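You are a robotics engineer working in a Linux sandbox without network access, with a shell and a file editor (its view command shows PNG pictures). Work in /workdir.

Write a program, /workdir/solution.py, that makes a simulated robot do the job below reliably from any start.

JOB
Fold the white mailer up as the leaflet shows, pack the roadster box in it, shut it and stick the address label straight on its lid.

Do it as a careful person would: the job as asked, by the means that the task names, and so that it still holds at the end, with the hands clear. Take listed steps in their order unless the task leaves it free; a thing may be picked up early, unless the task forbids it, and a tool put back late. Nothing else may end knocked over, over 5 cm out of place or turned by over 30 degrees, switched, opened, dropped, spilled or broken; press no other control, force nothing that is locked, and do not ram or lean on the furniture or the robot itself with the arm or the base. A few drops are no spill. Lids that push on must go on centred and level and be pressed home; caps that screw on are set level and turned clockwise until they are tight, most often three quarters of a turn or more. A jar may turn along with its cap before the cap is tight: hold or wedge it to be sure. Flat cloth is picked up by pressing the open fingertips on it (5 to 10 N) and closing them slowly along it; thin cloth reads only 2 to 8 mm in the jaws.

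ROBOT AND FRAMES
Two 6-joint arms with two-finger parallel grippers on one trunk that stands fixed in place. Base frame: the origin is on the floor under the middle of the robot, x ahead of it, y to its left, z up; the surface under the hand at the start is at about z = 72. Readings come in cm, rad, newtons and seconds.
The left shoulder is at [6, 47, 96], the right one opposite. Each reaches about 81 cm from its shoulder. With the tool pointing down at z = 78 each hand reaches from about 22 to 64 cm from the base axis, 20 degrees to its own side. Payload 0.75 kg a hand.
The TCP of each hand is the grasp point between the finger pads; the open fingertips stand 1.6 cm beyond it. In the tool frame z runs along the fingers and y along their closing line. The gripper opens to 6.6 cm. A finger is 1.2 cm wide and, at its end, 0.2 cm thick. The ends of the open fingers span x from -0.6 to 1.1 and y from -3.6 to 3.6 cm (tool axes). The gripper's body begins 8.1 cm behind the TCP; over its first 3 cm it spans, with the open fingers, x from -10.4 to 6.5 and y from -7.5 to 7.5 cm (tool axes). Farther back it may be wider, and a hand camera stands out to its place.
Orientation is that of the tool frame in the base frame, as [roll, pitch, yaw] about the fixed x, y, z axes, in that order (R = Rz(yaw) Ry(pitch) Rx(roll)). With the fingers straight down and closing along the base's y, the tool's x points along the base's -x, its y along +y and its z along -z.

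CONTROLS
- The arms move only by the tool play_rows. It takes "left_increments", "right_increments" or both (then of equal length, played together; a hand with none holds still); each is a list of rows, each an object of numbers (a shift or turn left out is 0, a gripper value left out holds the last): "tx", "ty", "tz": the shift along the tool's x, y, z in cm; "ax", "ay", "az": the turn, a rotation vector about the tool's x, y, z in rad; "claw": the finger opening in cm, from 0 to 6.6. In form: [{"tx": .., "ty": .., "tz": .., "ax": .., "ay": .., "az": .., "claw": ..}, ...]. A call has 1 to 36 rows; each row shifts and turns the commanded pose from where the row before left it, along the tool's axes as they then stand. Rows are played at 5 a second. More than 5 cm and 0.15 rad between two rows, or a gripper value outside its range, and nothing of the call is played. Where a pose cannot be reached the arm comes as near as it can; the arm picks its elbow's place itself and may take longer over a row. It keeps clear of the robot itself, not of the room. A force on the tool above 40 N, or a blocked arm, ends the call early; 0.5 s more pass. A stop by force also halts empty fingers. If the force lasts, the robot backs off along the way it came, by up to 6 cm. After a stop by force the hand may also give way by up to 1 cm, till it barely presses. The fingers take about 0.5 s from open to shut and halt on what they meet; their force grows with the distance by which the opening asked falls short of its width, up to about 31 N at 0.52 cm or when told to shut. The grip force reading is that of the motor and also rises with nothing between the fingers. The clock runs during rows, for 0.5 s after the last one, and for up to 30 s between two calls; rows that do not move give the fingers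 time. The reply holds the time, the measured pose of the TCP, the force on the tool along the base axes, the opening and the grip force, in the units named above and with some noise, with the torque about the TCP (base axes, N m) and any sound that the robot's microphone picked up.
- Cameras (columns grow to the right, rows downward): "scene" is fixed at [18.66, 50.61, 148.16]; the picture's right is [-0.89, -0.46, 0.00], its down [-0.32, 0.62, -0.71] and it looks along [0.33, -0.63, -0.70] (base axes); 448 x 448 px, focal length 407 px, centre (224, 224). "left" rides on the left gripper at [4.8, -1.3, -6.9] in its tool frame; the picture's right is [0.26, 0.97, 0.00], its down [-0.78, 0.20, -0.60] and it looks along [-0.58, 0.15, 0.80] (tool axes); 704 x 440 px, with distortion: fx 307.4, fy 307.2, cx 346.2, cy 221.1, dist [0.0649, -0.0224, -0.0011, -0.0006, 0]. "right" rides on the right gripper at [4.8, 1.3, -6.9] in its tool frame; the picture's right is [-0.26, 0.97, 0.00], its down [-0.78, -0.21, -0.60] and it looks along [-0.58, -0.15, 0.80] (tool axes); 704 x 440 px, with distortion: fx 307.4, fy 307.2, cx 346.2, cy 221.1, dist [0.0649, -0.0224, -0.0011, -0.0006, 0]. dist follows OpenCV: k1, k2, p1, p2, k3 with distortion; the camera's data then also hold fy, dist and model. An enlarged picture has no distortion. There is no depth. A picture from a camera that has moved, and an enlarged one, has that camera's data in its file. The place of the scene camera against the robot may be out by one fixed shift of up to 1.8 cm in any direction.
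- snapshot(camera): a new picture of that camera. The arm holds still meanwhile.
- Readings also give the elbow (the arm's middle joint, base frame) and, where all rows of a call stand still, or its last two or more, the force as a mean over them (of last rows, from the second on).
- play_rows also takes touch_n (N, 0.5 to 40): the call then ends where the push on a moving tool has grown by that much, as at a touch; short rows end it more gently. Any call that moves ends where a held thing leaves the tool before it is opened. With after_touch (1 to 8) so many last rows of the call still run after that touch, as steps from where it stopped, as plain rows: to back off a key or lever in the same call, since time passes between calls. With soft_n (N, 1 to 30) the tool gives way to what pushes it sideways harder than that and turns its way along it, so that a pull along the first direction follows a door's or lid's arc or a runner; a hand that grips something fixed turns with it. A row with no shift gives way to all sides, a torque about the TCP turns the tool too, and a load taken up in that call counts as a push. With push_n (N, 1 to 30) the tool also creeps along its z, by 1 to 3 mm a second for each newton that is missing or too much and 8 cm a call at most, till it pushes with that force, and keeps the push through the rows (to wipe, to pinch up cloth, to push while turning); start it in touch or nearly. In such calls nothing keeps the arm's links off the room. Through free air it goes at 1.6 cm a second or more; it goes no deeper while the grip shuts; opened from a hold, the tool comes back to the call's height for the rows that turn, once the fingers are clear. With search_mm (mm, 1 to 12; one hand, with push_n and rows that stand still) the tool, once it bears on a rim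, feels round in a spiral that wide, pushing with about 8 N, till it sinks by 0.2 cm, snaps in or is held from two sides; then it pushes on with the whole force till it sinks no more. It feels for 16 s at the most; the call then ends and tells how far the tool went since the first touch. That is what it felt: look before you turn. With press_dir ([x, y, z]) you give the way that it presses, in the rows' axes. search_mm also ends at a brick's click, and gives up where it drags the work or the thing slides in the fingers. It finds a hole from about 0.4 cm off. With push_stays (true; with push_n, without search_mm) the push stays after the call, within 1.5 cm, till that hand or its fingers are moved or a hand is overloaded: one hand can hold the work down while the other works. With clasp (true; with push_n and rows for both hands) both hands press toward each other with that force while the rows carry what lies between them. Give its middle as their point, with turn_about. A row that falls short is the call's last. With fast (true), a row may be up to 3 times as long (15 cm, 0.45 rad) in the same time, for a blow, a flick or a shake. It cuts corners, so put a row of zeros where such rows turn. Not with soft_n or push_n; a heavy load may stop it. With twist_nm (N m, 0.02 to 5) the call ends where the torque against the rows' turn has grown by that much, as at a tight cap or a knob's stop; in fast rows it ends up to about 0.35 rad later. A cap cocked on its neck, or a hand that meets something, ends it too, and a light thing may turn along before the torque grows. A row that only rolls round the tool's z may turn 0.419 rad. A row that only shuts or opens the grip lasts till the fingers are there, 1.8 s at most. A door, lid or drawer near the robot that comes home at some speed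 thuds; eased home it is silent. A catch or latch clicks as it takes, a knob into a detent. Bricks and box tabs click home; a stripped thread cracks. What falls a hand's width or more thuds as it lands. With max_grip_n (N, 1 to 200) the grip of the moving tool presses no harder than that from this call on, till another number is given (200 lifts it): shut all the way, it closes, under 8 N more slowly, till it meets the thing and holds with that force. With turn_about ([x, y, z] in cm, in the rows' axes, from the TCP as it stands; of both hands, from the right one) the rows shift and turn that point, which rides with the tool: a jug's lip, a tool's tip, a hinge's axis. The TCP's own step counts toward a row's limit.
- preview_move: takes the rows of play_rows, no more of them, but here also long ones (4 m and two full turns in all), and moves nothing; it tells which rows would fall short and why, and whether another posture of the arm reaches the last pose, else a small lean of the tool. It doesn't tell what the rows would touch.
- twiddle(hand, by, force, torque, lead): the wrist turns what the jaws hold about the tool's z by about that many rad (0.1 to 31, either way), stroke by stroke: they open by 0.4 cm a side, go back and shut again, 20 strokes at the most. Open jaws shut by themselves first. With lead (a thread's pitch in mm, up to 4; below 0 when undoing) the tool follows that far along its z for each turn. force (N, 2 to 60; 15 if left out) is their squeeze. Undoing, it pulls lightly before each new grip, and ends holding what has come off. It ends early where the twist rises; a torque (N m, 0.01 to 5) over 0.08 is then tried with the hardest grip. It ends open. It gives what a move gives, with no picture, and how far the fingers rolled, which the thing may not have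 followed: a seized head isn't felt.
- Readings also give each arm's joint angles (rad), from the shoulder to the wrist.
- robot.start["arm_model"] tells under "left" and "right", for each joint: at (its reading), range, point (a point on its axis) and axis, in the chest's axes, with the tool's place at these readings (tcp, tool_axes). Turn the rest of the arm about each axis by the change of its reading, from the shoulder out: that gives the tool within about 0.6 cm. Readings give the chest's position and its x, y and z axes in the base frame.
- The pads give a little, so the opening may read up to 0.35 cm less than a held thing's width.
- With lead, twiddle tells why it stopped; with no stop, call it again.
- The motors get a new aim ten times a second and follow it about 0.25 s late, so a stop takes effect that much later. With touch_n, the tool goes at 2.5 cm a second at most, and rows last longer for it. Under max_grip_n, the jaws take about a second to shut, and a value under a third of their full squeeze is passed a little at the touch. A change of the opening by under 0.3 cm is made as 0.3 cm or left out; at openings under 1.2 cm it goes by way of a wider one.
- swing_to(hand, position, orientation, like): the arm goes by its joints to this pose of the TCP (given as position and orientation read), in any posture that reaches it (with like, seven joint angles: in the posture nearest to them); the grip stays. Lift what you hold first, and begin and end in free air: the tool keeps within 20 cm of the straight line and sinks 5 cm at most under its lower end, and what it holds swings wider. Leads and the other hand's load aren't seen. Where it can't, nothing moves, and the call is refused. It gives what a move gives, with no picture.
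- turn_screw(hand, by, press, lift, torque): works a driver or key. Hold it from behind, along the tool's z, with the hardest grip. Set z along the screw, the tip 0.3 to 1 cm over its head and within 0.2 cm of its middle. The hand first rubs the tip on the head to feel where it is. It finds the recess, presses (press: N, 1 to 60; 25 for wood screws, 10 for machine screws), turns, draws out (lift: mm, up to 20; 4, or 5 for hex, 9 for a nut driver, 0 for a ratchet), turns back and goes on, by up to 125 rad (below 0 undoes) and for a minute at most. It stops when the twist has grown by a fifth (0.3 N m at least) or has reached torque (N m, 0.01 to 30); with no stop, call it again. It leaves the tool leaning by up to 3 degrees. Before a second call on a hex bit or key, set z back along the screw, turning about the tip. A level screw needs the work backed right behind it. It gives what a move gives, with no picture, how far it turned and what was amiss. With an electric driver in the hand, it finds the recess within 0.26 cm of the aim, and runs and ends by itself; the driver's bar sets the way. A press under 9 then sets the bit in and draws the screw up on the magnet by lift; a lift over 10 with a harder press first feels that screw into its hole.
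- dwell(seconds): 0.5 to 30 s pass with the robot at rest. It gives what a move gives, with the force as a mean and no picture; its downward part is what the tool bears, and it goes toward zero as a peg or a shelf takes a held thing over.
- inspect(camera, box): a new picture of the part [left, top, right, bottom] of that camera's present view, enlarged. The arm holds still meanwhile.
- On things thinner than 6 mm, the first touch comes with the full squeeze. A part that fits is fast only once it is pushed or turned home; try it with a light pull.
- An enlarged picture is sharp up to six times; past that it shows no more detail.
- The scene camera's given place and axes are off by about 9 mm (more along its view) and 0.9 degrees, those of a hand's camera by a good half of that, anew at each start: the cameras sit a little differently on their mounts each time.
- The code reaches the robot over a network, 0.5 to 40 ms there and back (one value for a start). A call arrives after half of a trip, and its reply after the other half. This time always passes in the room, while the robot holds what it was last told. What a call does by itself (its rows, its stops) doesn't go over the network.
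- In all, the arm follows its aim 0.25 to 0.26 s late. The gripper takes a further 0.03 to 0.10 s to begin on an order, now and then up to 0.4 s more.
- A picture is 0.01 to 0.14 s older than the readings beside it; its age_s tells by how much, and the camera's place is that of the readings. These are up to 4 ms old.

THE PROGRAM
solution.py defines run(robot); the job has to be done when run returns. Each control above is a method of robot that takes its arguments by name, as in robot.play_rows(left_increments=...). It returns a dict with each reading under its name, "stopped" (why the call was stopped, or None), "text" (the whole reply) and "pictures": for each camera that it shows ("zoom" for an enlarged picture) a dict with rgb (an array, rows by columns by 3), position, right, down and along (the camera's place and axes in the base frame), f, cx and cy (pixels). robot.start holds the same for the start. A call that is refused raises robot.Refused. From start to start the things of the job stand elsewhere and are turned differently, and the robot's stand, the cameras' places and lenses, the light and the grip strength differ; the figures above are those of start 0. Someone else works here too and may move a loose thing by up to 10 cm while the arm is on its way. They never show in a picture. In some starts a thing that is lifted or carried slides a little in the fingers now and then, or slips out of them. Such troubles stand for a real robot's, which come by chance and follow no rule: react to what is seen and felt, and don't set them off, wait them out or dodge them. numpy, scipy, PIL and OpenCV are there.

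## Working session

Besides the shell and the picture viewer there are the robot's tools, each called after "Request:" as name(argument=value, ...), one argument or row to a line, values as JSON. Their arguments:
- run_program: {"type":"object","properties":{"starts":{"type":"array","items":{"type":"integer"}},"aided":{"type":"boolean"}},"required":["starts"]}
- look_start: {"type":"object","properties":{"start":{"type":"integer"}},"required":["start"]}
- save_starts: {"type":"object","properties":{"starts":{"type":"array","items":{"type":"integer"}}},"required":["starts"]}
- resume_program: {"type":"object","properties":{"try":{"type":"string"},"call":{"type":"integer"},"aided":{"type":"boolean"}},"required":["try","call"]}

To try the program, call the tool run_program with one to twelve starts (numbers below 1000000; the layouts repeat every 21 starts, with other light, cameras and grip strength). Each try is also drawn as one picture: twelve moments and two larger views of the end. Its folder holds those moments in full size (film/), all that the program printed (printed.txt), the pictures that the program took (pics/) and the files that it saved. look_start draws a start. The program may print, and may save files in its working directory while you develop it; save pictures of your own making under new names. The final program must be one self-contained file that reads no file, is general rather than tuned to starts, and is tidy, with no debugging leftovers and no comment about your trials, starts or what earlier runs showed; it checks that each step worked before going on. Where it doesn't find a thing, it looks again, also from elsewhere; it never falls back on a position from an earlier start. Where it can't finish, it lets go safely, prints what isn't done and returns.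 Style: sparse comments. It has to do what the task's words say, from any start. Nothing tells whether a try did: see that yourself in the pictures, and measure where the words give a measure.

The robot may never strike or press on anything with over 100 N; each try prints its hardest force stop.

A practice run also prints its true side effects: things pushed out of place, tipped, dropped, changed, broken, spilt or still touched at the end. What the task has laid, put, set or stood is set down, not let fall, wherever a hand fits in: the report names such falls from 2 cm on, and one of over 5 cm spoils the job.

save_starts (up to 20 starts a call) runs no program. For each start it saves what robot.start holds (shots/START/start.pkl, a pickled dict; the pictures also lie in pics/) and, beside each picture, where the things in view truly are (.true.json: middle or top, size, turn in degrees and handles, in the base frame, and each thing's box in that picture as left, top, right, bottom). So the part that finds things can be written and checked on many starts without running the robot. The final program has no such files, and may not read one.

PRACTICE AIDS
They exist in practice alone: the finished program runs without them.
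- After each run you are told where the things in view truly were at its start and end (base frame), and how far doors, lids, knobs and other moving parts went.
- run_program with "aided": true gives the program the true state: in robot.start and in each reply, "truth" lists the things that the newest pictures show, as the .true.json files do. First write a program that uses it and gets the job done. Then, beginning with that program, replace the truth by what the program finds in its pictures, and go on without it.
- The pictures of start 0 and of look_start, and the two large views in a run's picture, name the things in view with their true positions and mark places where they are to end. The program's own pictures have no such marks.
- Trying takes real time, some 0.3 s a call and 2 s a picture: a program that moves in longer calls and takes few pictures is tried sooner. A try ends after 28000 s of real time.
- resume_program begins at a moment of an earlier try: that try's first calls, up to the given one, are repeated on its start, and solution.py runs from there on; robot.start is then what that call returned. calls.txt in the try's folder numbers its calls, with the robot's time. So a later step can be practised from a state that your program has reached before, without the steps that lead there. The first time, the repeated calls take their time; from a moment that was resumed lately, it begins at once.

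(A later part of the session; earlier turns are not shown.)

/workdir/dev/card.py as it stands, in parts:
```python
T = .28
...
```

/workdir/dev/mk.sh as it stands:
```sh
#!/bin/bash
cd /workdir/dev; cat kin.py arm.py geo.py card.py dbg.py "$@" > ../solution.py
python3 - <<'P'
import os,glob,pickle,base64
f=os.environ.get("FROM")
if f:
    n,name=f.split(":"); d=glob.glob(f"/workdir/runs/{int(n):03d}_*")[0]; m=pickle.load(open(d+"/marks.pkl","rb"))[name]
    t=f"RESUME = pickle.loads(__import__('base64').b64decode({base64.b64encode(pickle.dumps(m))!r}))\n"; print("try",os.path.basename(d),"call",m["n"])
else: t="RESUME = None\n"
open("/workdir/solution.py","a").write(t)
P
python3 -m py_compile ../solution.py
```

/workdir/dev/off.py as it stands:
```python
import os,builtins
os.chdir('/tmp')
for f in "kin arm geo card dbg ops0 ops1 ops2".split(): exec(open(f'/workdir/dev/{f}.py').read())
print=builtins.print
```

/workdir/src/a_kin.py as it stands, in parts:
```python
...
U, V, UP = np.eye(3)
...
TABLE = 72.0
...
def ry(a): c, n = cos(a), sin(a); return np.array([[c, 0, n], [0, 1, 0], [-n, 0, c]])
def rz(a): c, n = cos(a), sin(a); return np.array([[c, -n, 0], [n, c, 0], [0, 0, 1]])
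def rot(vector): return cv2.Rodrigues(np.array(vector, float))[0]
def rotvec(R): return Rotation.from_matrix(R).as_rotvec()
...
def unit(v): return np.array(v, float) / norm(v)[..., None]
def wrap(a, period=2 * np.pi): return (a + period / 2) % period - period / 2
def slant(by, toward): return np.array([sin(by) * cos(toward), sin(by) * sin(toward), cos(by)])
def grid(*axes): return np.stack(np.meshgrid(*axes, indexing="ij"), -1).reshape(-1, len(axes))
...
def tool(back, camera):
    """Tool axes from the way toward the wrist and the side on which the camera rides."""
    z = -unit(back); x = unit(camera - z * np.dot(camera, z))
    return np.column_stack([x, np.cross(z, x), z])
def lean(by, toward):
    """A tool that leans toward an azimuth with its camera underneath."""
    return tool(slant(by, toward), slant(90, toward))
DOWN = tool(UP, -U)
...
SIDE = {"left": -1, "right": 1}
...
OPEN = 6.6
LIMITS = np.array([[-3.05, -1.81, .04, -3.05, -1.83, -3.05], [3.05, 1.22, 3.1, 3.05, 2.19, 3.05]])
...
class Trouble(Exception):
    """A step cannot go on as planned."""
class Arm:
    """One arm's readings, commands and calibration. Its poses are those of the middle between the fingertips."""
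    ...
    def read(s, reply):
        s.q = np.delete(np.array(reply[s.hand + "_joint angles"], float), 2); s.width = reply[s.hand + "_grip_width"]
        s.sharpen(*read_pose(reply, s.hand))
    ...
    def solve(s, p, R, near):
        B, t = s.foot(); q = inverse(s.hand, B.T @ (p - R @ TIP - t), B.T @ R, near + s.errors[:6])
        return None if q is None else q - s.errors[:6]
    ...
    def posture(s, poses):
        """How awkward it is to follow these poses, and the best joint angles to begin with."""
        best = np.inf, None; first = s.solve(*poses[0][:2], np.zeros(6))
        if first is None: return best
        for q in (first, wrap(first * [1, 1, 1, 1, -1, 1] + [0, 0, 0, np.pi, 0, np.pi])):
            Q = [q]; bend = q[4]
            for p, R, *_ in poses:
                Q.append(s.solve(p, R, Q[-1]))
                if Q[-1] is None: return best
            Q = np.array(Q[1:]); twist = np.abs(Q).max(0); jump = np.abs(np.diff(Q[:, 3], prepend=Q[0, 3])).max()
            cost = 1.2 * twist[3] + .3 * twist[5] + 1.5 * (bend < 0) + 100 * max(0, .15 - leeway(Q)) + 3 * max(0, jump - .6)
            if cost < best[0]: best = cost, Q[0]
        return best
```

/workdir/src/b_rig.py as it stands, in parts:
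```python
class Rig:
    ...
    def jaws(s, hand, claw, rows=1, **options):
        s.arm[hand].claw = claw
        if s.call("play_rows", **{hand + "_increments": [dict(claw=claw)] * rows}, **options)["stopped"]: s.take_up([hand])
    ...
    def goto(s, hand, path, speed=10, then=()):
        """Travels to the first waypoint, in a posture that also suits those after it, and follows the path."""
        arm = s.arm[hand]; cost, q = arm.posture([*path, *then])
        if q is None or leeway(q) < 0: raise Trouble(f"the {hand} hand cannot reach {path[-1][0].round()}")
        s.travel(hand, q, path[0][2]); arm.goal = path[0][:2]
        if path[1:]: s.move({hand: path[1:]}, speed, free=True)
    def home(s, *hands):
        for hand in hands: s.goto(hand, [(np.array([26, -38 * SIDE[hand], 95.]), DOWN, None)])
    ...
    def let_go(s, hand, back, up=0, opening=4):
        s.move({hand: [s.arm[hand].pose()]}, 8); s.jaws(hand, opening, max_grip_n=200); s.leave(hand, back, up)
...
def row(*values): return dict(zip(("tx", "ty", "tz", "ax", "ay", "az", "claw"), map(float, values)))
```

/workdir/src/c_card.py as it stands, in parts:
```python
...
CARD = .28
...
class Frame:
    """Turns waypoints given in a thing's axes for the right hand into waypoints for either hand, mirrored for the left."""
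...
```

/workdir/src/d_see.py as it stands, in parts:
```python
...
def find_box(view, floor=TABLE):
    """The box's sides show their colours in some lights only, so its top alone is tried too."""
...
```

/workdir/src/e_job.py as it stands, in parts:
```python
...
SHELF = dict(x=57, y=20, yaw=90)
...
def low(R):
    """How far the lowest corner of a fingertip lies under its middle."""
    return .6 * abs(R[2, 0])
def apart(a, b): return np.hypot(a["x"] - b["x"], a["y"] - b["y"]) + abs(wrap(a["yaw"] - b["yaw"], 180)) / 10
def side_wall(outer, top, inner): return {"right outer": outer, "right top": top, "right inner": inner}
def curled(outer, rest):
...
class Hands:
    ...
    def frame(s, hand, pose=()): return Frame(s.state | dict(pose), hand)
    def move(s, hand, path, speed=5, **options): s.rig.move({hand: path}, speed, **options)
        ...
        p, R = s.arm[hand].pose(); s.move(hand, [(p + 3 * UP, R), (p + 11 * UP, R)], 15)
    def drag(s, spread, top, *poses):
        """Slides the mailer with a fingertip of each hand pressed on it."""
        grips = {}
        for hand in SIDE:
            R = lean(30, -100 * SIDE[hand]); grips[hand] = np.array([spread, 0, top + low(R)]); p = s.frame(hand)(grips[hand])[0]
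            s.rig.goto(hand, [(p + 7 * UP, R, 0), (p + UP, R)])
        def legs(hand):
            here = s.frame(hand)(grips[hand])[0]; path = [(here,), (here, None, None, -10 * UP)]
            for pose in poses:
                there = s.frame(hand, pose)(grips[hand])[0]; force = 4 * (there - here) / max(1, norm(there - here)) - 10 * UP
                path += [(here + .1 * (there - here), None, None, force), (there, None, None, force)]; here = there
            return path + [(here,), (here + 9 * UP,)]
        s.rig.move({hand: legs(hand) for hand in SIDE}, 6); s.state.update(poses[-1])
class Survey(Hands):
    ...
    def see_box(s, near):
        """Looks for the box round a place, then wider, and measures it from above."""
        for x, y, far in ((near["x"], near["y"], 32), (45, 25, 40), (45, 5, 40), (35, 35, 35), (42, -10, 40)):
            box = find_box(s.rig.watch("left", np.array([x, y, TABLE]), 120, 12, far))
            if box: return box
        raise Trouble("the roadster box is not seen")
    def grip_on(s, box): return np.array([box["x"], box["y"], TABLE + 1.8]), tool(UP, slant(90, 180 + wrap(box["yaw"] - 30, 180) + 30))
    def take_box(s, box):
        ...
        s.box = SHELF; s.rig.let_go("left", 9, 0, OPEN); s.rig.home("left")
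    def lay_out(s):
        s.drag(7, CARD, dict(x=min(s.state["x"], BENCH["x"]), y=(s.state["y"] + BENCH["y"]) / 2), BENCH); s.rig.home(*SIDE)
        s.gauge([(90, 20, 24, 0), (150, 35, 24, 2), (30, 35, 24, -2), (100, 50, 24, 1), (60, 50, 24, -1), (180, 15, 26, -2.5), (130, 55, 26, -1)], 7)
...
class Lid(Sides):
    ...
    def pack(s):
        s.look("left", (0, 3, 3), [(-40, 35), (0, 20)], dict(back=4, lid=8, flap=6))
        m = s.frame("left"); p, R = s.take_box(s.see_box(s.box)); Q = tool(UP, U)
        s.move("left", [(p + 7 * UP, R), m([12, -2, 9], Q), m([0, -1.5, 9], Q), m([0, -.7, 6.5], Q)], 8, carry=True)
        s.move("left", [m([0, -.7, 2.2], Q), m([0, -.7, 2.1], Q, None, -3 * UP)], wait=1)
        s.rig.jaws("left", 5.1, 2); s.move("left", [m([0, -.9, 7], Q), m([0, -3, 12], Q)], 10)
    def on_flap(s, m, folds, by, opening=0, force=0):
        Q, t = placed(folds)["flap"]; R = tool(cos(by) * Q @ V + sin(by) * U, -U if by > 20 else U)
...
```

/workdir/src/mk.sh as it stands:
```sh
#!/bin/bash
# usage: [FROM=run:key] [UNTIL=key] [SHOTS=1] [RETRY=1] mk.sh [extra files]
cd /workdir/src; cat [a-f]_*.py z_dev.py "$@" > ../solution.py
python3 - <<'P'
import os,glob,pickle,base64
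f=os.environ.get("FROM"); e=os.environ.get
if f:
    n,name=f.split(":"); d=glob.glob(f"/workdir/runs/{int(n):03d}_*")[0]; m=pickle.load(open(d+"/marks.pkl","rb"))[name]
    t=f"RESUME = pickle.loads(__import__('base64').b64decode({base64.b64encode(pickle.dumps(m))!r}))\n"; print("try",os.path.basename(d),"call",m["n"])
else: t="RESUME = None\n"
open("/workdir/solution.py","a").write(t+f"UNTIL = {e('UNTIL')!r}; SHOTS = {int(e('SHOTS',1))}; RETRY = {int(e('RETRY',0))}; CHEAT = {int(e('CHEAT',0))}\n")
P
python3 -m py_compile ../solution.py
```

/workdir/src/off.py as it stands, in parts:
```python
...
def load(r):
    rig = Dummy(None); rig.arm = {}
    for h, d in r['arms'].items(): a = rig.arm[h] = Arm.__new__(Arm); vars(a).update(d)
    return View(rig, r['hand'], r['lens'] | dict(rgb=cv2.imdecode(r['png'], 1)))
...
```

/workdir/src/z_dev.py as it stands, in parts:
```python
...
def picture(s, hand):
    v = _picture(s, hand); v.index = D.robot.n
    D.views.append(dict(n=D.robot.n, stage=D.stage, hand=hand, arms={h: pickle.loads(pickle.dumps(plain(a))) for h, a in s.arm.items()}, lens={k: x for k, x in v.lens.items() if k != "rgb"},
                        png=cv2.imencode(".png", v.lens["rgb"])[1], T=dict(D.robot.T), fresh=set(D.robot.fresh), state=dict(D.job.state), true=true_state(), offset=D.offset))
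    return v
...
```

```bash
cd /workdir/src; python3 - <<'E'
t=open('e_job.py').read()
a=t.index('    def grip_on'); b=t.index('    def lay_out')
t=t[:a]+'''    def grip_for(s, box, route):
        """The best way to hold the box, as tool axes in its own, for carrying it through these poses; None if there is none."""
        options = []
        for turn, pitch in grid([0, 180], [0, -15, 15, -30, 30]):
            grip = rz(turn) @ ry(pitch) @ DOWN; path = [holding(box, grip, 9), holding(box, grip)] + [holding(pose, grip, z) for pose, z in route]
            options.append((s.arm["left"].posture(path)[0] + abs(pitch) / 20, grip, path))
        cost, grip, path = min(options, key=lambda option: option[0])
        return (grip, path) if cost < 10 else None
    def draw_box(s, box):
        """Slides the box toward the left shoulder with a fingertip."""
        p = np.array([box["x"], box["y"], TABLE + 3.4]); way = unit([-3, 6, 0]); R = lean(55, 115); p += low(R) * UP
        s.rig.goto("left", [(p + 8 * UP, R, 0), (p + UP, R)]); force = 2 * way - 6 * UP
        s.move("left", [(p,), (p, None, None, force), (p + 7 * way, None, None, force), (p + 7 * way,), (p + 7 * way + 6 * UP,)])
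    def take_box(s, goal, route):
        """Picks the box up after a last look from just above it; gives the grip and the goal, turned the short way."""
        for _ in range(5):
            box = s.box; goal = goal | dict(yaw=box["yaw"] + wrap(goal["yaw"] - box["yaw"], 180)); plan = s.grip_for(box, [(goal, z) for z in route])
            if plan:
                grip, path = plan; s.rig.goto("left", [(*path[0], OPEN)], then=path); s.box = find_box(s.rig.picture("left"))
                if s.box and apart(s.box, box) < 2: break
            else: s.draw_box(box); s.box = None
            s.box = s.box or s.see_box(box)
        else: raise Trouble("the roadster box cannot be taken where it lies")
        box = s.box = s.box | dict(yaw=box["yaw"] + wrap(s.box["yaw"] - box["yaw"], 180))
        s.move("left", [holding(box, grip, 4), holding(box, grip)], 8, free=True); s.move("left", [(*holding(box, grip), 0)], 3, wait=3, max_grip_n=200)
        if not 3.8 < s.arm["left"].width < 4.7: raise Trouble("the roadster box is not held")
        return grip, goal
    def clear_box(s):
        s.box = s.see_box(dict(x=50, y=19))
        if s.box["y"] < SHELF["y"] + 11:
            grip, goal = s.take_box(SHELF, [1.2, 0])
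            s.move("left", [holding(s.box, grip, 1.2), holding(goal, grip, 1.2), holding(goal, grip, .1), (*holding(goal, grip), None, -3 * UP)], 8, carry=True)
            s.box = goal; s.rig.let_go("left", 7, 2, OPEN)
        s.rig.home("left")
'''+t[b:]
t=t.replace('''def side_wall(''','''def holding(box, grip, height=0): return np.array([box["x"], box["y"], TABLE + 1.7 + height]), rz(box["yaw"]) @ grip
def side_wall(''')
t=t.replace('''        m = s.frame("left"); p, R = s.take_box(s.see_box(s.box)); Q = tool(UP, U)
        s.move("left", [(p + 7 * UP, R), m([12, -2, 9], Q), m([0, -1.5, 9], Q), m([0, -.7, 6.5], Q)], 8, carry=True)
        s.move("left", [m([0, -.7, 2.2], Q), m([0, -.7, 2.1], Q, None, -3 * UP)], wait=1)
        s.rig.jaws("left", 5.1, 2); s.move("left", [m([0, -.9, 7], Q), m([0, -3, 12], Q)], 10)
''','''        m = s.frame("left"); s.box = s.see_box(s.box); grip, goal = s.take_box(s.state, [7, 0]); R = holding(goal, grip)[1]
        def at(u, v, z): return m([u, v, 1.7 + z])[0], R
        s.move("left", [holding(s.box, grip, 1.2), at(17, -1.5, 1.2), at(16, -1.5, 6), at(0, -1.5, 6), at(0, -.7, 4.8)], 8, carry=True)
        s.move("left", [at(0, -.7, .4), (*at(0, -.7, .3), None, -3 * UP)], wait=1)
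        s.rig.jaws("left", 5.1, 2); s.move("left", [at(0, -.9, 5.3), at(0, -3, 10)], 10)
''')
t=t.replace("def drag(s, spread, top, *poses)","def drag(s, top, *poses)").replace("s.drag(7, CARD,","s.drag(CARD,")
t=t.replace("grips[hand] = np.array([spread, 0, top + low(R)])","grips[hand] = np.array([5.7 - 1.3 * SIDE[hand], 2.5, top + low(R)])")
open('e_job.py','w').write(t)
t=open('a_kin.py').read()
t=t.replace("+ 3 * max(0, jump - .6)","+ 3 * max(0, jump - .6) + 12 * max(0, .6 - Q[:, 2].min())")
open('a_kin.py','w').write(t)
E
./mk.sh
cat > t_lab.py <<'E'
exec(open('/workdir/src/off.py').read())
LAY = pickle.load(open('/workdir/dev/lay.pkl', 'rb'))
st=pickle.load(open('/workdir/shots/8/start.pkl','rb')); arm=Arm('right',st); top=4.85
def dense(path):
    out=[]
    for (p0,R0,*_),(p1,R1,*_) in zip(path,path[1:]):
        for k in np.linspace(0,1,8)[:-1]: out.append((p0+(p1-p0)*k,R0@rot(rotvec(R0.T@R1)*k)))
    return out+path[-1:]
for X,Y in ((39,0),(41,-4)):
  lid=Frame(dict(x=X,y=Y,yaw=-90),'right'); print(X,Y)
  for n in (0,1,2,4,9,12,14,17,18):
    b=LAY[n]['address label']; m=Frame(dict(x=b['centre'][0],y=b['centre'][1],yaw=b['yaw']),'right'); p=np.array([0,-3,7.5]); row=[]
    for by, camera in grid([65, 55, 45], [1, -1]):
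        R, Q = (tool(slant(a, -90), camera * U) for a in (by, 45))
        path = dense([m(p - 5 * R[:, 2], R, 2.5), m(p, R), m(p + 9 * UP, R), lid([2.1, -.3, top + 12], Q), lid([2.1, -2.6, top + 1.2], Q), lid([2.1, -5.5, top + 1.6], Q)])
        c,q=arm.posture(path); Qs=[]
        if q is None: row.append('--'); continue
        for pp,RR,*_ in path: q=arm.solve(pp,RR,q); Qs.append(q)
        Qs=np.array(Qs); mg=np.minimum(Qs-LIMITS[0],LIMITS[1]-Qs).min(0); row.append(f'{c:.0f}/j{mg.argmin()+1}:{mg.min():.2f}/{np.abs(Qs[:,4]).min():.1f}')
    print(n,b['centre'][:2],b['yaw'],row)
E
python3 t_lab.py
```

```text
39 0
0 [51.1, -34.1] -127.0 ['2/j2:0.45/0.9', '4/j2:0.46/0.9', '2/j2:0.45/0.9', '4/j2:0.46/0.9', '2/j2:0.45/0.8', '4/j2:0.46/0.8']
1 [55.3, -39.5] -72.0 ['18/j6:0.02/0.5', '5/j2:0.46/0.5', '19/j6:0.02/0.3', '6/j2:0.46/0.3', '4/j2:0.45/0.0', '3/j2:0.46/0.0']
2 [41.4, -34.8] -98.0 ['3/j3:0.40/0.9', '5/j3:0.39/0.9', '3/j3:0.41/0.7', '5/j3:0.40/0.7', '3/j2:0.45/0.6', '5/j3:0.45/0.6']
4 [41.1, -39.3] -119.0 ['2/j2:0.45/0.9', '5/j2:0.46/0.9', '2/j2:0.45/0.9', '5/j2:0.46/0.9', '2/j2:0.45/0.7', '4/j2:0.46/0.7']
9 [44.6, -39.5] -57.0 ['19/j6:0.02/0.5', '5/j3:0.38/0.5', '19/j6:0.02/0.3', '6/j3:0.40/0.3', '6/j2:0.45/0.1', '5/j2:0.46/0.1']
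12 [43.4, -47.8] -92.0 ['18/j6:0.02/0.7', '5/j3:0.15/0.7', '19/j6:0.02/0.4', '5/j3:0.18/0.4', '20/j6:0.02/0.1', '7/j3:0.29/0.1']
14 [58.7, -35.1] -58.0 ['19/j6:0.02/0.4', '5/j2:0.46/0.4', '20/j6:0.02/0.2', '6/j2:0.46/0.2', '7/j2:0.45/0.1', '7/j4:0.26/0.0']
17 [46.9, -38.4] -56.0 ['19/j6:0.02/0.5', '5/j3:0.45/0.5', '19/j6:0.02/0.3', '6/j2:0.46/0.3', '6/j2:0.45/0.1', '5/j2:0.46/0.1']
18 [52.7, -31.3] -125.0 ['2/j2:0.45/0.9', '4/j2:0.46/0.9', '2/j2:0.45/0.9', '4/j2:0.46/0.9', '2/j2:0.45/0.9', '4/j2:0.46/0.8']
41 -4
0 [51.1, -34.1] -127.0 ['2/j2:0.52/0.8', '4/j2:0.53/0.8', '2/j2:0.52/0.8', '4/j2:0.53/0.8', '2/j2:0.52/0.8', '4/j2:0.53/0.8']
1 [55.3, -39.5] -72.0 ['16/j6:0.04/0.5', '5/j2:0.53/0.5', '17/j6:0.04/0.3', '5/j2:0.53/0.3', '4/j2:0.52/0.0', '3/j2:0.53/0.0']
2 [41.4, -34.8] -98.0 ['3/j3:0.40/0.8', '5/j3:0.39/0.8', '3/j3:0.41/0.7', '5/j3:0.40/0.7', '3/j3:0.47/0.6', '4/j3:0.45/0.6']
4 [41.1, -39.3] -119.0 ['2/j2:0.52/0.8', '5/j2:0.53/0.8', '2/j2:0.52/0.8', '5/j2:0.53/0.8', '2/j2:0.52/0.7', '4/j2:0.53/0.7']
9 [44.6, -39.5] -57.0 ['17/j6:0.04/0.5', '5/j3:0.38/0.5', '17/j6:0.04/0.3', '6/j3:0.40/0.3', '19/j6:0.04/0.1', '8/j6:0.30/0.1']
12 [43.4, -47.8] -92.0 ['16/j6:0.04/0.7', '5/j3:0.15/0.7', '17/j6:0.04/0.4', '5/j3:0.18/0.4', '18/j6:0.04/0.1', '6/j3:0.29/0.1']
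14 [58.7, -35.1] -58.0 ['17/j6:0.04/0.4', '5/j2:0.53/0.3', '18/j6:0.04/0.2', '7/j2:0.53/0.2', '155/j4:-1.31/0.0', '83/j6:-0.62/0.0']
17 [46.9, -38.4] -56.0 ['17/j6:0.04/0.4', '5/j3:0.45/0.4', '17/j6:0.04/0.3', '6/j3:0.48/0.3', '19/j6:0.04/0.0', '6/j4:0.16/0.1']
18 [52.7, -31.3] -125.0 ['2/j2:0.48/0.8', '4/j2:0.49/0.8', '2/j2:0.52/0.8', '4/j2:0.53/0.8', '2/j2:0.52/0.8', '4/j2:0.53/0.8']
```

```bash
cd /workdir; ls; ls src dev; wc -l src/*.py; cat src/mk.sh
```

```text
__pycache__
dev
pics
runs
shots
solution.py
src
start0
v
dev:
arm.py
base0.py
card.py
dbg.py
e1.py
e10.py
e11.py
e12.py
e13.py
e14.py
e15.py
e16.py
e17.py
e18.py
e2.py
e3.py
e4.py
e5.py
e6.py
e7.py
e8.py
e9.py
fit.pkl
fit2.pkl
geo.py
kin.py
lay.pkl
mk.sh
off.py
ops0.py
ops1.py
ops2.py
ops3.py
ops4.py
ops5.py
ops6.py
rect.py
sheet.py
show.sh
t1.py
t2.py
t3.py
t4.py
t5.py
t6.py
t7.py
t8.py
t9.py

src:
a_kin.py
b_rig.py
c_card.py
d_see.py
dry.py
dry1.py
e_job.py
mk.sh
off.py
t_box.py
t_lab.py
t_post.py
t_scan.py
x1.py
z_dev.py
  139 src/a_kin.py
  144 src/b_rig.py
   52 src/c_card.py
  258 src/d_see.py
   63 src/dry.py
   33 src/dry1.py
  333 src/e_job.py
   24 src/off.py
   13 src/t_box.py
   20 src/t_lab.py
   19 src/t_post.py
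    3 src/t_scan.py
   11 src/x1.py
  107 src/z_dev.py
 1219 total
#!/bin/bash
# usage: [FROM=run:key] [UNTIL=key] [SHOTS=1] [RETRY=1] mk.sh [extra files]
cd /workdir/src; cat [a-f]_*.py z_dev.py "$@" > ../solution.py
python3 - <<'P'
import os,glob,pickle,base64
f=os.environ.get("FROM"); e=os.environ.get
if f:
    n,name=f.split(":"); d=glob.glob(f"/workdir/runs/{int(n):03d}_*")[0]; m=pickle.load(open(d+"/marks.pkl","rb"))[name]
    t=f"RESUME = pickle.loads(__import__('base64').b64decode({base64.b64encode(pickle.dumps(m))!r}))\n"; print("try",os.path.basename(d),"call",m["n"])
else: t="RESUME = None\n"
open("/workdir/solution.py","a").write(t+f"UNTIL = {e('UNTIL')!r}; SHOTS = {int(e('SHOTS',1))}; RETRY = {int(e('RETRY',0))}; CHEAT = {int(e('CHEAT',0))}\n")
P
python3 -m py_compile ../solution.py
```

```bash
cd /workdir/src; cat a_kin.py b_rig.py
```

```text
"""Folds a mailer from its flat blank, packs the roadster box in it, shuts it and labels it.

Lengths are in cm, forces in N, joint angles in rad and all other angles in degrees.
"""
import re
import cv2
import numpy as np
from scipy.ndimage import map_coordinates
from scipy.optimize import least_squares, minimize
from scipy.spatial.distance import cdist
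from scipy.spatial.transform import Rotation

"#Geometry"
U, V, UP = np.eye(3)
ZERO = np.zeros(3)
TABLE = 72.0
def cos(a): return np.cos(np.radians(a))
def sin(a): return np.sin(np.radians(a))
def rx(a): c, n = cos(a), sin(a); return np.array([[1, 0, 0], [0, c, -n], [0, n, c]])
def ry(a): c, n = cos(a), sin(a); return np.array([[c, 0, n], [0, 1, 0], [-n, 0, c]])
def rz(a): c, n = cos(a), sin(a); return np.array([[c, -n, 0], [n, c, 0], [0, 0, 1]])
def rot(vector): return cv2.Rodrigues(np.array(vector, float))[0]
def rotvec(R): return Rotation.from_matrix(R).as_rotvec()
def norm(v): return np.linalg.norm(v, axis=-1)
def unit(v): return np.array(v, float) / norm(v)[..., None]
def wrap(a, period=2 * np.pi): return (a + period / 2) % period - period / 2
def slant(by, toward): return np.array([sin(by) * cos(toward), sin(by) * sin(toward), cos(by)])
def grid(*axes): return np.stack(np.meshgrid(*axes, indexing="ij"), -1).reshape(-1, len(axes))
def block(low, high, step=1.5): return grid(*[np.linspace(a, b, int((b - a) / step) + 2) for a, b in zip(low, high)])
def turned(p, R, centre, axis, angle): Q = rot(axis * np.radians(angle)); return Q @ (p - centre) + centre, Q @ R
def tool(back, camera):
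    """Tool axes from the way toward the wrist and the side on which the camera rides."""
    z = -unit(back); x = unit(camera - z * np.dot(camera, z))
    return np.column_stack([x, np.cross(z, x), z])
def lean(by, toward):
    """A tool that leans toward an azimuth with its camera underneath."""
    return tool(slant(by, toward), slant(90, toward))
DOWN = tool(UP, -U)

"#The arms"
SIDE = {"left": -1, "right": 1}
OTHER = {"left": "right", "right": "left"}
UPPER, BEND, FORE, HAND = np.hypot(30, 5.955), np.arctan2(5.955, 30), 30.0, 20.0
FLANGE = ry(-90) @ DOWN
TIP = np.array([0.25, 0, 1.6])
OPEN = 6.6
LIMITS = np.array([[-3.05, -1.81, .04, -3.05, -1.83, -3.05], [3.05, 1.22, 3.1, 3.05, 2.19, 3.05]])
STIFFNESS = np.array([170, 330, 300, 35, 100, 35])
HOUSING = [block([-2.3, -7.5, -10.5], [2.3, 7.5, -8.3]), block([-3.2, -4, -12.7], [3.2, 4, -8.3]), block([3, -3, -11], [6.3, 3, -7.5]), block([-11.2, -2.5, -14.7], [-3, 2.5, -10.7]), block([-3.5, -3.5, -23], [3.5, 3.5, -12.7])]
def finger(side, opening, depth=8.4):
    """Points on one wedge-shaped finger, in tool axes from the middle between the tips."""
    back, x, outer = grid(np.arange(0, depth, .15), [-1, 0, 1], [0, 1]).T
    y = opening / 2 + np.where(outer, np.minimum(.2 + .42 * back, 2.5), .085 * back)
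    return np.column_stack([x * np.minimum(.6 + .33 * back, 2.7), side * y, -back])
def hand_parts(p, R, opening): return [part @ R.T + p for part in [finger(-1, opening)[::5], finger(1, opening)[::5], *HOUSING]]
def shoulder(hand): return np.array([6, -47 * SIDE[hand], 96.0])
def links(hand, q):
    """A point on each joint's axis, the axes, and the tool's axes."""
    side = SIDE[hand]; d = np.degrees(q)
    Z = rz(side * d[0]); A = Z @ ry(d[1] + d[2] - 90); B = A @ rx(side * d[3]); D = B @ ry(d[4])
    top = shoulder(hand); elbow = top + UPPER * Z @ [np.sin(q[1] + BEND), 0, np.cos(q[1] + BEND)]; wrist = elbow + FORE * A[:, 0]
    axes = np.array([side * Z[:, 2], Z[:, 1], Z[:, 1], side * A[:, 0], B[:, 1], side * D[:, 0]])
    return np.array([top, top, elbow, wrist, wrist, wrist]), axes, D @ rx(side * d[5]) @ FLANGE
def forward(hand, q):
    at, _, R = links(hand, q)
    return at[5] + HAND * R[:, 2], R
def inverse(hand, p, R, near):
    side = SIDE[hand]; wrist = p - HAND * R[:, 2] - shoulder(hand); far = norm(wrist)
    if not 5 < far < UPPER + FORE - .05: return None
    yaw = np.arctan2(wrist[1], wrist[0]); rise = np.arcsin(wrist[2] / far)
    lift = np.pi / 2 - rise - BEND - np.arccos((UPPER ** 2 + far ** 2 - FORE ** 2) / (2 * UPPER * far))
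    pitch = np.arccos((FORE ** 2 + far ** 2 - UPPER ** 2) / (2 * FORE * far)) - rise
    W = (rz(np.degrees(yaw)) @ ry(np.degrees(pitch))).T @ R @ FLANGE.T; found = []
    for k in (1, -1):
        q = np.array([side * yaw, lift, pitch + np.pi / 2 - lift, side * np.arctan2(k * W[1, 0], -k * W[2, 0]), k * np.arccos(np.clip(W[0, 0], -1, 1)), side * np.arctan2(k * W[0, 1], k * W[0, 2])])
        q[3::2] = near[3::2] + wrap(q[3::2] - near[3::2]); found.append(q)
    return min(found, key=lambda q: np.abs(q - near).sum())
def jacobian(hand, q):
    at, axes, R = links(hand, q)
    return np.cross(axes, at[5] + R @ (TIP + HAND * UP) - at).T / 100
def leeway(q): return min((q - LIMITS[0]).min(), (LIMITS[1] - q).min())
def read_pose(reply, hand): return np.array(reply[hand + "_position"], float), Rotation.from_euler("xyz", reply[hand + "_orientation"]).as_matrix()
def camera_axes(picture): return Rotation.from_matrix(np.column_stack([picture[k] for k in ("right", "down", "along")])).as_matrix()
class Trouble(Exception):
    """A step cannot go on as planned."""
class Arm:
    """One arm's readings, commands and calibration. Its poses are those of the middle between the fingertips."""
    def __init__(s, hand, start):
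        s.hand = hand; s.errors = np.zeros(18); s.learnt = np.zeros((2, 6))
        p, R = read_pose(start, hand); picture = start["pictures"][hand]
        s.mount = R.T @ (picture["position"] - p) - TIP, R.T @ camera_axes(picture)
        s.read(start); s.claw = min(s.width, OPEN); s.settle(s.q, s.q, np.zeros(6))
    def read(s, reply):
        s.q = np.delete(np.array(reply[s.hand + "_joint angles"], float), 2); s.width = reply[s.hand + "_grip_width"]
        s.sharpen(*read_pose(reply, s.hand))
    def sharpen(s, p, R):
        """The tool's pose is read more finely than the joints."""
        q = inverse(s.hand, p, R, s.q)
        if q is not None and np.abs(q - s.q).max() < .02: s.q = q
    def settle(s, wanted, ordered, run):
        s.wanted, s.ordered, s.run = wanted, ordered, run
        s.goal, s.push, s.preload = s.pose(wanted), ZERO, np.zeros(6)
    def lag(s, q, run):
        """How far gravity and friction leave each joint from its command after it has run that way."""
        at, axes, R = links(s.hand, q); weights = ((.75, at[2], 2), (.4, at[3], 3), (.9, at[5] + R @ [-1, 0, 7], 6))
        load = -.0981 * sum(mass * np.cross(axes, p - at)[:, 2] * (np.arange(6) < joints) for mass, p, joints in weights)
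        sag = load * [0, .185, .11, .35, .38, .3]; band = np.abs(load) * [0, .1, .045, 0, 0, 0] + [.18, .5, .35, .1, .28, .15]
        return np.where(run > 0, np.radians(sag - band) + s.learnt[0], np.radians(sag + band) + s.learnt[1])
    def learn(s):
        miss = np.clip(s.q - s.ordered - s.lag(s.q, s.run), -.015, .015)
        s.learnt += .3 * miss * [s.run > .012, s.run < -.012]
    def foot(s):
        B = rot(s.errors[9:12]); middle = np.array([35, 0, TABLE])
        return B, middle - B @ middle + s.errors[6:9]
    def pose(s, q=None):
        p, R = forward(s.hand, (s.q if q is None else q) + s.errors[:6]); B, t = s.foot()
        return B @ (p + R @ TIP) + t, B @ R
    def camera(s, q):
        p, R = s.pose(q)
        return p + R @ (s.mount[0] + s.errors[12:15]), R @ rot(s.errors[15:]) @ s.mount[1]
    def solve(s, p, R, near):
        B, t = s.foot(); q = inverse(s.hand, B.T @ (p - R @ TIP - t), B.T @ R, near + s.errors[:6])
        return None if q is None else q - s.errors[:6]
    def parts(s, q, opening):
        at = links(s.hand, q + s.errors[:6])[0]; cube = block([-3.5] * 3, [3.5] * 3, 8)
        return hand_parts(*s.pose(q), opening) + [np.vstack([cube + p for p in np.linspace(a, b, 8)]) for a, b in (at[1:3], at[2:4])]
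    def posture(s, poses):
        """How awkward it is to follow these poses, and the best joint angles to begin with."""
        best = np.inf, None; first = s.solve(*poses[0][:2], np.zeros(6))
        if first is None: return best
        for q in (first, wrap(first * [1, 1, 1, 1, -1, 1] + [0, 0, 0, np.pi, 0, np.pi])):
            Q = [q]; bend = q[4]
            for p, R, *_ in poses:
                Q.append(s.solve(p, R, Q[-1]))
                if Q[-1] is None: return best
            Q = np.array(Q[1:]); twist = np.abs(Q).max(0); jump = np.abs(np.diff(Q[:, 3], prepend=Q[0, 3])).max()
            cost = 1.2 * twist[3] + .3 * twist[5] + 1.5 * (bend < 0) + 100 * max(0, .15 - leeway(Q)) + 3 * max(0, jump - .6) + 12 * max(0, .6 - Q[:, 2].min())
            if cost < best[0]: best = cost, Q[0]
        return best
class Rig:
    """Moves both arms. A waypoint is (place, axes, opening, force); what is left out stays, except the force."""
    def __init__(s, robot):
        s.robot = robot; s.height = 0; s.heard = ""
        s.arm = {hand: Arm(hand, robot.start) for hand in SIDE}
    def call(s, name, **arguments):
        try: reply = getattr(s.robot, name)(**arguments)
        except s.robot.Refused as refusal: raise Trouble(f"refused: {refusal}") from None
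        for arm in s.arm.values(): arm.read(reply)
        s.heard += reply["text"]
        return reply
    def dwell(s, seconds): s.call("dwell", seconds=seconds)
    def spread(s, paths, speed):
        """Cuts the legs of the paths into steps of equal time; also tells to which leg each step belongs."""
        now = {hand: (*s.arm[hand].goal, s.arm[hand].claw, s.arm[hand].push) for hand in paths}
        steps = {hand: [] for hand in paths}; legs = []
        for leg in range(max(map(len, paths.values()))):
            then = {}; count = 1
            for hand, path in paths.items():
                given = [*path[min(leg, len(path) - 1)], None, None, None]
                then[hand] = [old if new is None else new for old, new in zip([*now[hand][:3], ZERO], given)]
                (p0, R0, _, f0), (p1, R1, _, f1) = now[hand], then[hand]
                need = max(5 * norm(p1 - p0) / speed, np.degrees(norm(rotvec(R0.T @ R1))) / min(5.5, .8 * speed), norm(f1 - f0) / max(4, speed))
                count = max(count, int(np.ceil(need - 1e-6)))
            for hand in paths:
                (p0, R0, w0, f0), (p1, R1, w1, f1) = now[hand], then[hand]; turn = rotvec(R0.T @ R1)
                steps[hand] += [(p0 + (p1 - p0) * k, R0 @ rot(turn * k), w0 + (w1 - w0) * k, f0 + (f1 - f0) * k) for k in np.arange(1, count + 1) / count]
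            now = then; legs += [leg] * count
        return steps, legs
    def lead(s, arm, steps):
        """The commands that make a soft arm follow these steps and press with their forces, and its state after them."""
        q, run, preload = arm.wanted, arm.run, arm.preload; ahead = arm.ordered - q - preload
        orders = [(*forward(arm.hand, arm.ordered), arm.claw)]
        for p, R, claw, force in steps:
            new = arm.solve(p, R, q)
            if new is None or leeway(new) < 0: raise Trouble(f"the {arm.hand} hand cannot reach {p.round()}")
            load = jacobian(arm.hand, new + arm.errors[:6]).T @ force / STIFFNESS
            step = new - q + (load - preload) * (np.abs(load) > np.abs(preload)); q, preload = new, load
            run = np.where(step * run < -1e-12, step, run + step)
            ahead = ahead + np.clip(-arm.lag(q, run) - ahead, -.03, .03) * np.clip(np.abs(run) / .003, 0, 1)
            orders.append((*forward(arm.hand, q + ahead + preload), claw))
        return orders, dict(wanted=q, ordered=q + ahead + preload, run=run, goal=(p, R), claw=claw, push=force, preload=preload)
    def move(s, paths, speed=5., wait=0, free=False, carry=False, **options):
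        steps, legs = s.spread(paths, speed); legs += legs[-1:] * wait
        plans = {hand: s.lead(s.arm[hand], steps[hand] + steps[hand][-1:] * wait) for hand in paths}
        rows = {hand: [] for hand in paths}; leg_of_row = []
        for i, leg in enumerate(legs):
            changes = {}
            for hand, (orders, _) in plans.items():
                (p0, R0, _), (p1, R1, claw) = orders[i:i + 2]; changes[hand] = R0.T @ (p1 - p0), rotvec(R0.T @ R1), np.clip(claw, 0, OPEN)
            count = 1 + int(max(max(norm(shift) / 4.8, norm(turn) / .14) for shift, turn, _ in changes.values())); leg_of_row += [leg] * count
            for hand, (shift, turn, claw) in changes.items():
                rows[hand] += [row(*rot(-turn * k / count) @ shift / count, *turn / count, claw) for k in range(count)]
        for first in range(0, len(leg_of_row), 36):
            reply = s.call("play_rows", **{hand + "_increments": rows[hand][first:first + 36] for hand in rows}, **options); why = reply["stopped"]
            if why and not carry and "left the tool" in why:
                at = re.search(r"row (\d+)", why); leg = leg_of_row[min(first + (int(at[1]) - 1 if at else 0), len(leg_of_row) - 1)]
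                s.take_up(paths)
                return s.move({hand: path[min(leg, len(path) - 1):] for hand, path in paths.items()}, speed, wait, free, **options)
            if why or "out of reach" in reply["text"]: raise Trouble(why or "a pose was out of reach")
        for hand, (_, state) in plans.items():
            arm = s.arm[hand]; vars(arm).update(state)
            if norm(arm.pose()[0] - arm.goal[0]) > (1.5 if free else 3.5): raise Trouble(f"the {hand} hand did not get there")
            if free: arm.learn()
    def take_up(s, moving):
        """A stop resets both arms' commands, so a hand that was holding has to press again."""
        for hand, arm in s.arm.items():
            goal, push = arm.goal, arm.push; s.sync(hand)
            if hand not in moving and push.any(): s.move({hand: [(*goal, None, push)]})
    def touch(s, hand, way, most, force=3., speed=1.5):
        """Moves straight on till the tool meets something, and tells whether it did."""
        arm = s.arm[hand]; R = forward(hand, arm.ordered)[1]; count = int(np.ceil(5 * most / speed))
        why = s.call("play_rows", **{hand + "_increments": [row(*R.T @ way * most / count)] * count}, touch_n=force)["stopped"]
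        if why and "as was asked" not in why: raise Trouble(why)
        run = arm.q - arm.wanted; arm.settle(arm.q, arm.q - arm.lag(arm.q, run), run)
        return bool(why)
    def jaws(s, hand, claw, rows=1, **options):
        s.arm[hand].claw = claw
        if s.call("play_rows", **{hand + "_increments": [dict(claw=claw)] * rows}, **options)["stopped"]: s.take_up([hand])
    def swing(s, hand, q, splits=2):
        arm = s.arm[hand]; run = q - arm.q; ordered = q - arm.lag(q, run); p, R = forward(hand, ordered)
        try: reply = s.call("swing_to", hand=hand, position=p.tolist(), orientation=Rotation.from_matrix(R).as_euler("xyz").tolist(), like=np.insert(ordered, 2, 0).tolist())
        except Trouble:
            if not splits: raise
            s.swing(hand, (q + arm.q) / 2, splits - 1)
            return s.swing(hand, q, splits - 1)
        if reply["stopped"]: raise Trouble(reply["stopped"])
        arm.settle(q, ordered, run)
    def sync(s, hand): s.swing(hand, s.arm[hand].q, 0)
    def aloft(s, hand, q):
        """The posture above this one in which the wrist can turn without sweeping anything."""
        arm = s.arm[hand]; p, R = arm.pose(q); wrist = p - (HAND + TIP[2]) * R[:, 2] - shoulder(hand)
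        rise = max(0, max(10, s.height + 2) - wrist[2]); flat = wrist * [1, 1, 0]
        shift = rise * UP - flat * max(0, 1 - np.sqrt(57 ** 2 - (wrist[2] + rise) ** 2) / norm(flat)) * (rise > 0)
        for k in np.linspace(0, 1, 9)[1:]:
            new = arm.solve(p + k * shift, R, q)
            if new is not None: q = np.clip(new, LIMITS[0] + .05, LIMITS[1] - .05)
        return q
    def travel(s, hand, q, claw=None):
        """Up, over by the joints, and down."""
        arm = s.arm[hand]; here = s.aloft(hand, arm.q); there = s.aloft(hand, q)
        if norm(arm.pose(here)[0] - arm.pose()[0]) > 2: s.swing(hand, here)
        if norm(arm.pose(there)[0] - arm.pose(q)[0]) > 2: s.swing(hand, there)
        if claw is not None and abs(claw - arm.claw) > .05: s.jaws(hand, claw, max_grip_n=200)
        s.swing(hand, q)
    def goto(s, hand, path, speed=10, then=()):
        """Travels to the first waypoint, in a posture that also suits those after it, and follows the path."""
        arm = s.arm[hand]; cost, q = arm.posture([*path, *then])
        if q is None or leeway(q) < 0: raise Trouble(f"the {hand} hand cannot reach {path[-1][0].round()}")
        s.travel(hand, q, path[0][2]); arm.goal = path[0][:2]
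        if path[1:]: s.move({hand: path[1:]}, speed, free=True)
    def home(s, *hands):
        for hand in hands: s.goto(hand, [(np.array([26, -38 * SIDE[hand], 95.]), DOWN, None)])
    def leave(s, hand, back=6, up=0):
        p, R = s.arm[hand].goal; p = p - R[:, 2] * back
        s.move({hand: [(p,), (p + up * UP,)]}, 15)
    def bear(s, hand, force):
        s.sync(hand); s.move({hand: [(*s.arm[hand].goal, None, -force * UP)]}, 4)
    def let_go(s, hand, back, up=0, opening=4):
        s.move({hand: [s.arm[hand].pose()]}, 8); s.jaws(hand, opening, max_grip_n=200); s.leave(hand, back, up)
    def room(s, hand, q):
        """How far the open hand is from the other arm, the robot's platform and the things on the table."""
        other = s.arm[OTHER[hand]]; own = np.vstack(hand_parts(*s.arm[hand].pose(q), OPEN))[::5]
        platform = np.maximum(own[:, 0] - 18, own[:, 2] - 84).min(); leaflet = np.maximum(58 - own[:, 0], own[:, 2] - 100).min()
        return min(cdist(own, np.vstack(other.parts(other.q, other.claw))[::3]).min() - 3, platform, leaflet, own[:, 2].min() - TABLE - max(8, s.height))
    def watch(s, hand, target, toward, by, far=30, roll=None):
        """Takes a picture of a place, from as near to the asked direction as the arm can get."""
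        arm = s.arm[hand]; sight = arm.mount[1] @ [0, -sin(14), cos(14)]; options = []
        for swerve, tip, turn, more in grid([0, -25, 25], [0, -12, 12], np.arange(0, 360, 30), [0, 5]):
            back = slant(by + tip, toward + swerve); R = tool(back, slant(90, turn)) @ tool(-sight, U).T
            cost, q = arm.posture([(target + (far + more) * back - R @ arm.mount[0], R)])
            if q is None or leeway(q) < .1: continue
            cost += np.abs(q - arm.q)[3:].sum() / 2 if roll is None else 6 * abs(q[5] - roll)
            options.append((cost + abs(swerve) * sin(by) / 5 + abs(tip) / 5 + more / 2, q))
        for _, q in sorted(options, key=lambda option: option[0]):
            if s.room(hand, q) > 1.5:
                s.travel(hand, q, OPEN)
                return s.picture(hand)
        raise Trouble(f"the {hand} hand finds no place to look from")
    def picture(s, hand):
        arm = s.arm[hand]; picture = s.robot.snapshot(camera=hand)["pictures"][hand]; R = camera_axes(picture) @ arm.mount[1].T
        arm.sharpen(picture["position"] - R @ (arm.mount[0] + TIP), R)
        return View(s, hand, picture)
def row(*values): return dict(zip(("tx", "ty", "tz", "ax", "ay", "az", "claw"), map(float, values)))
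```

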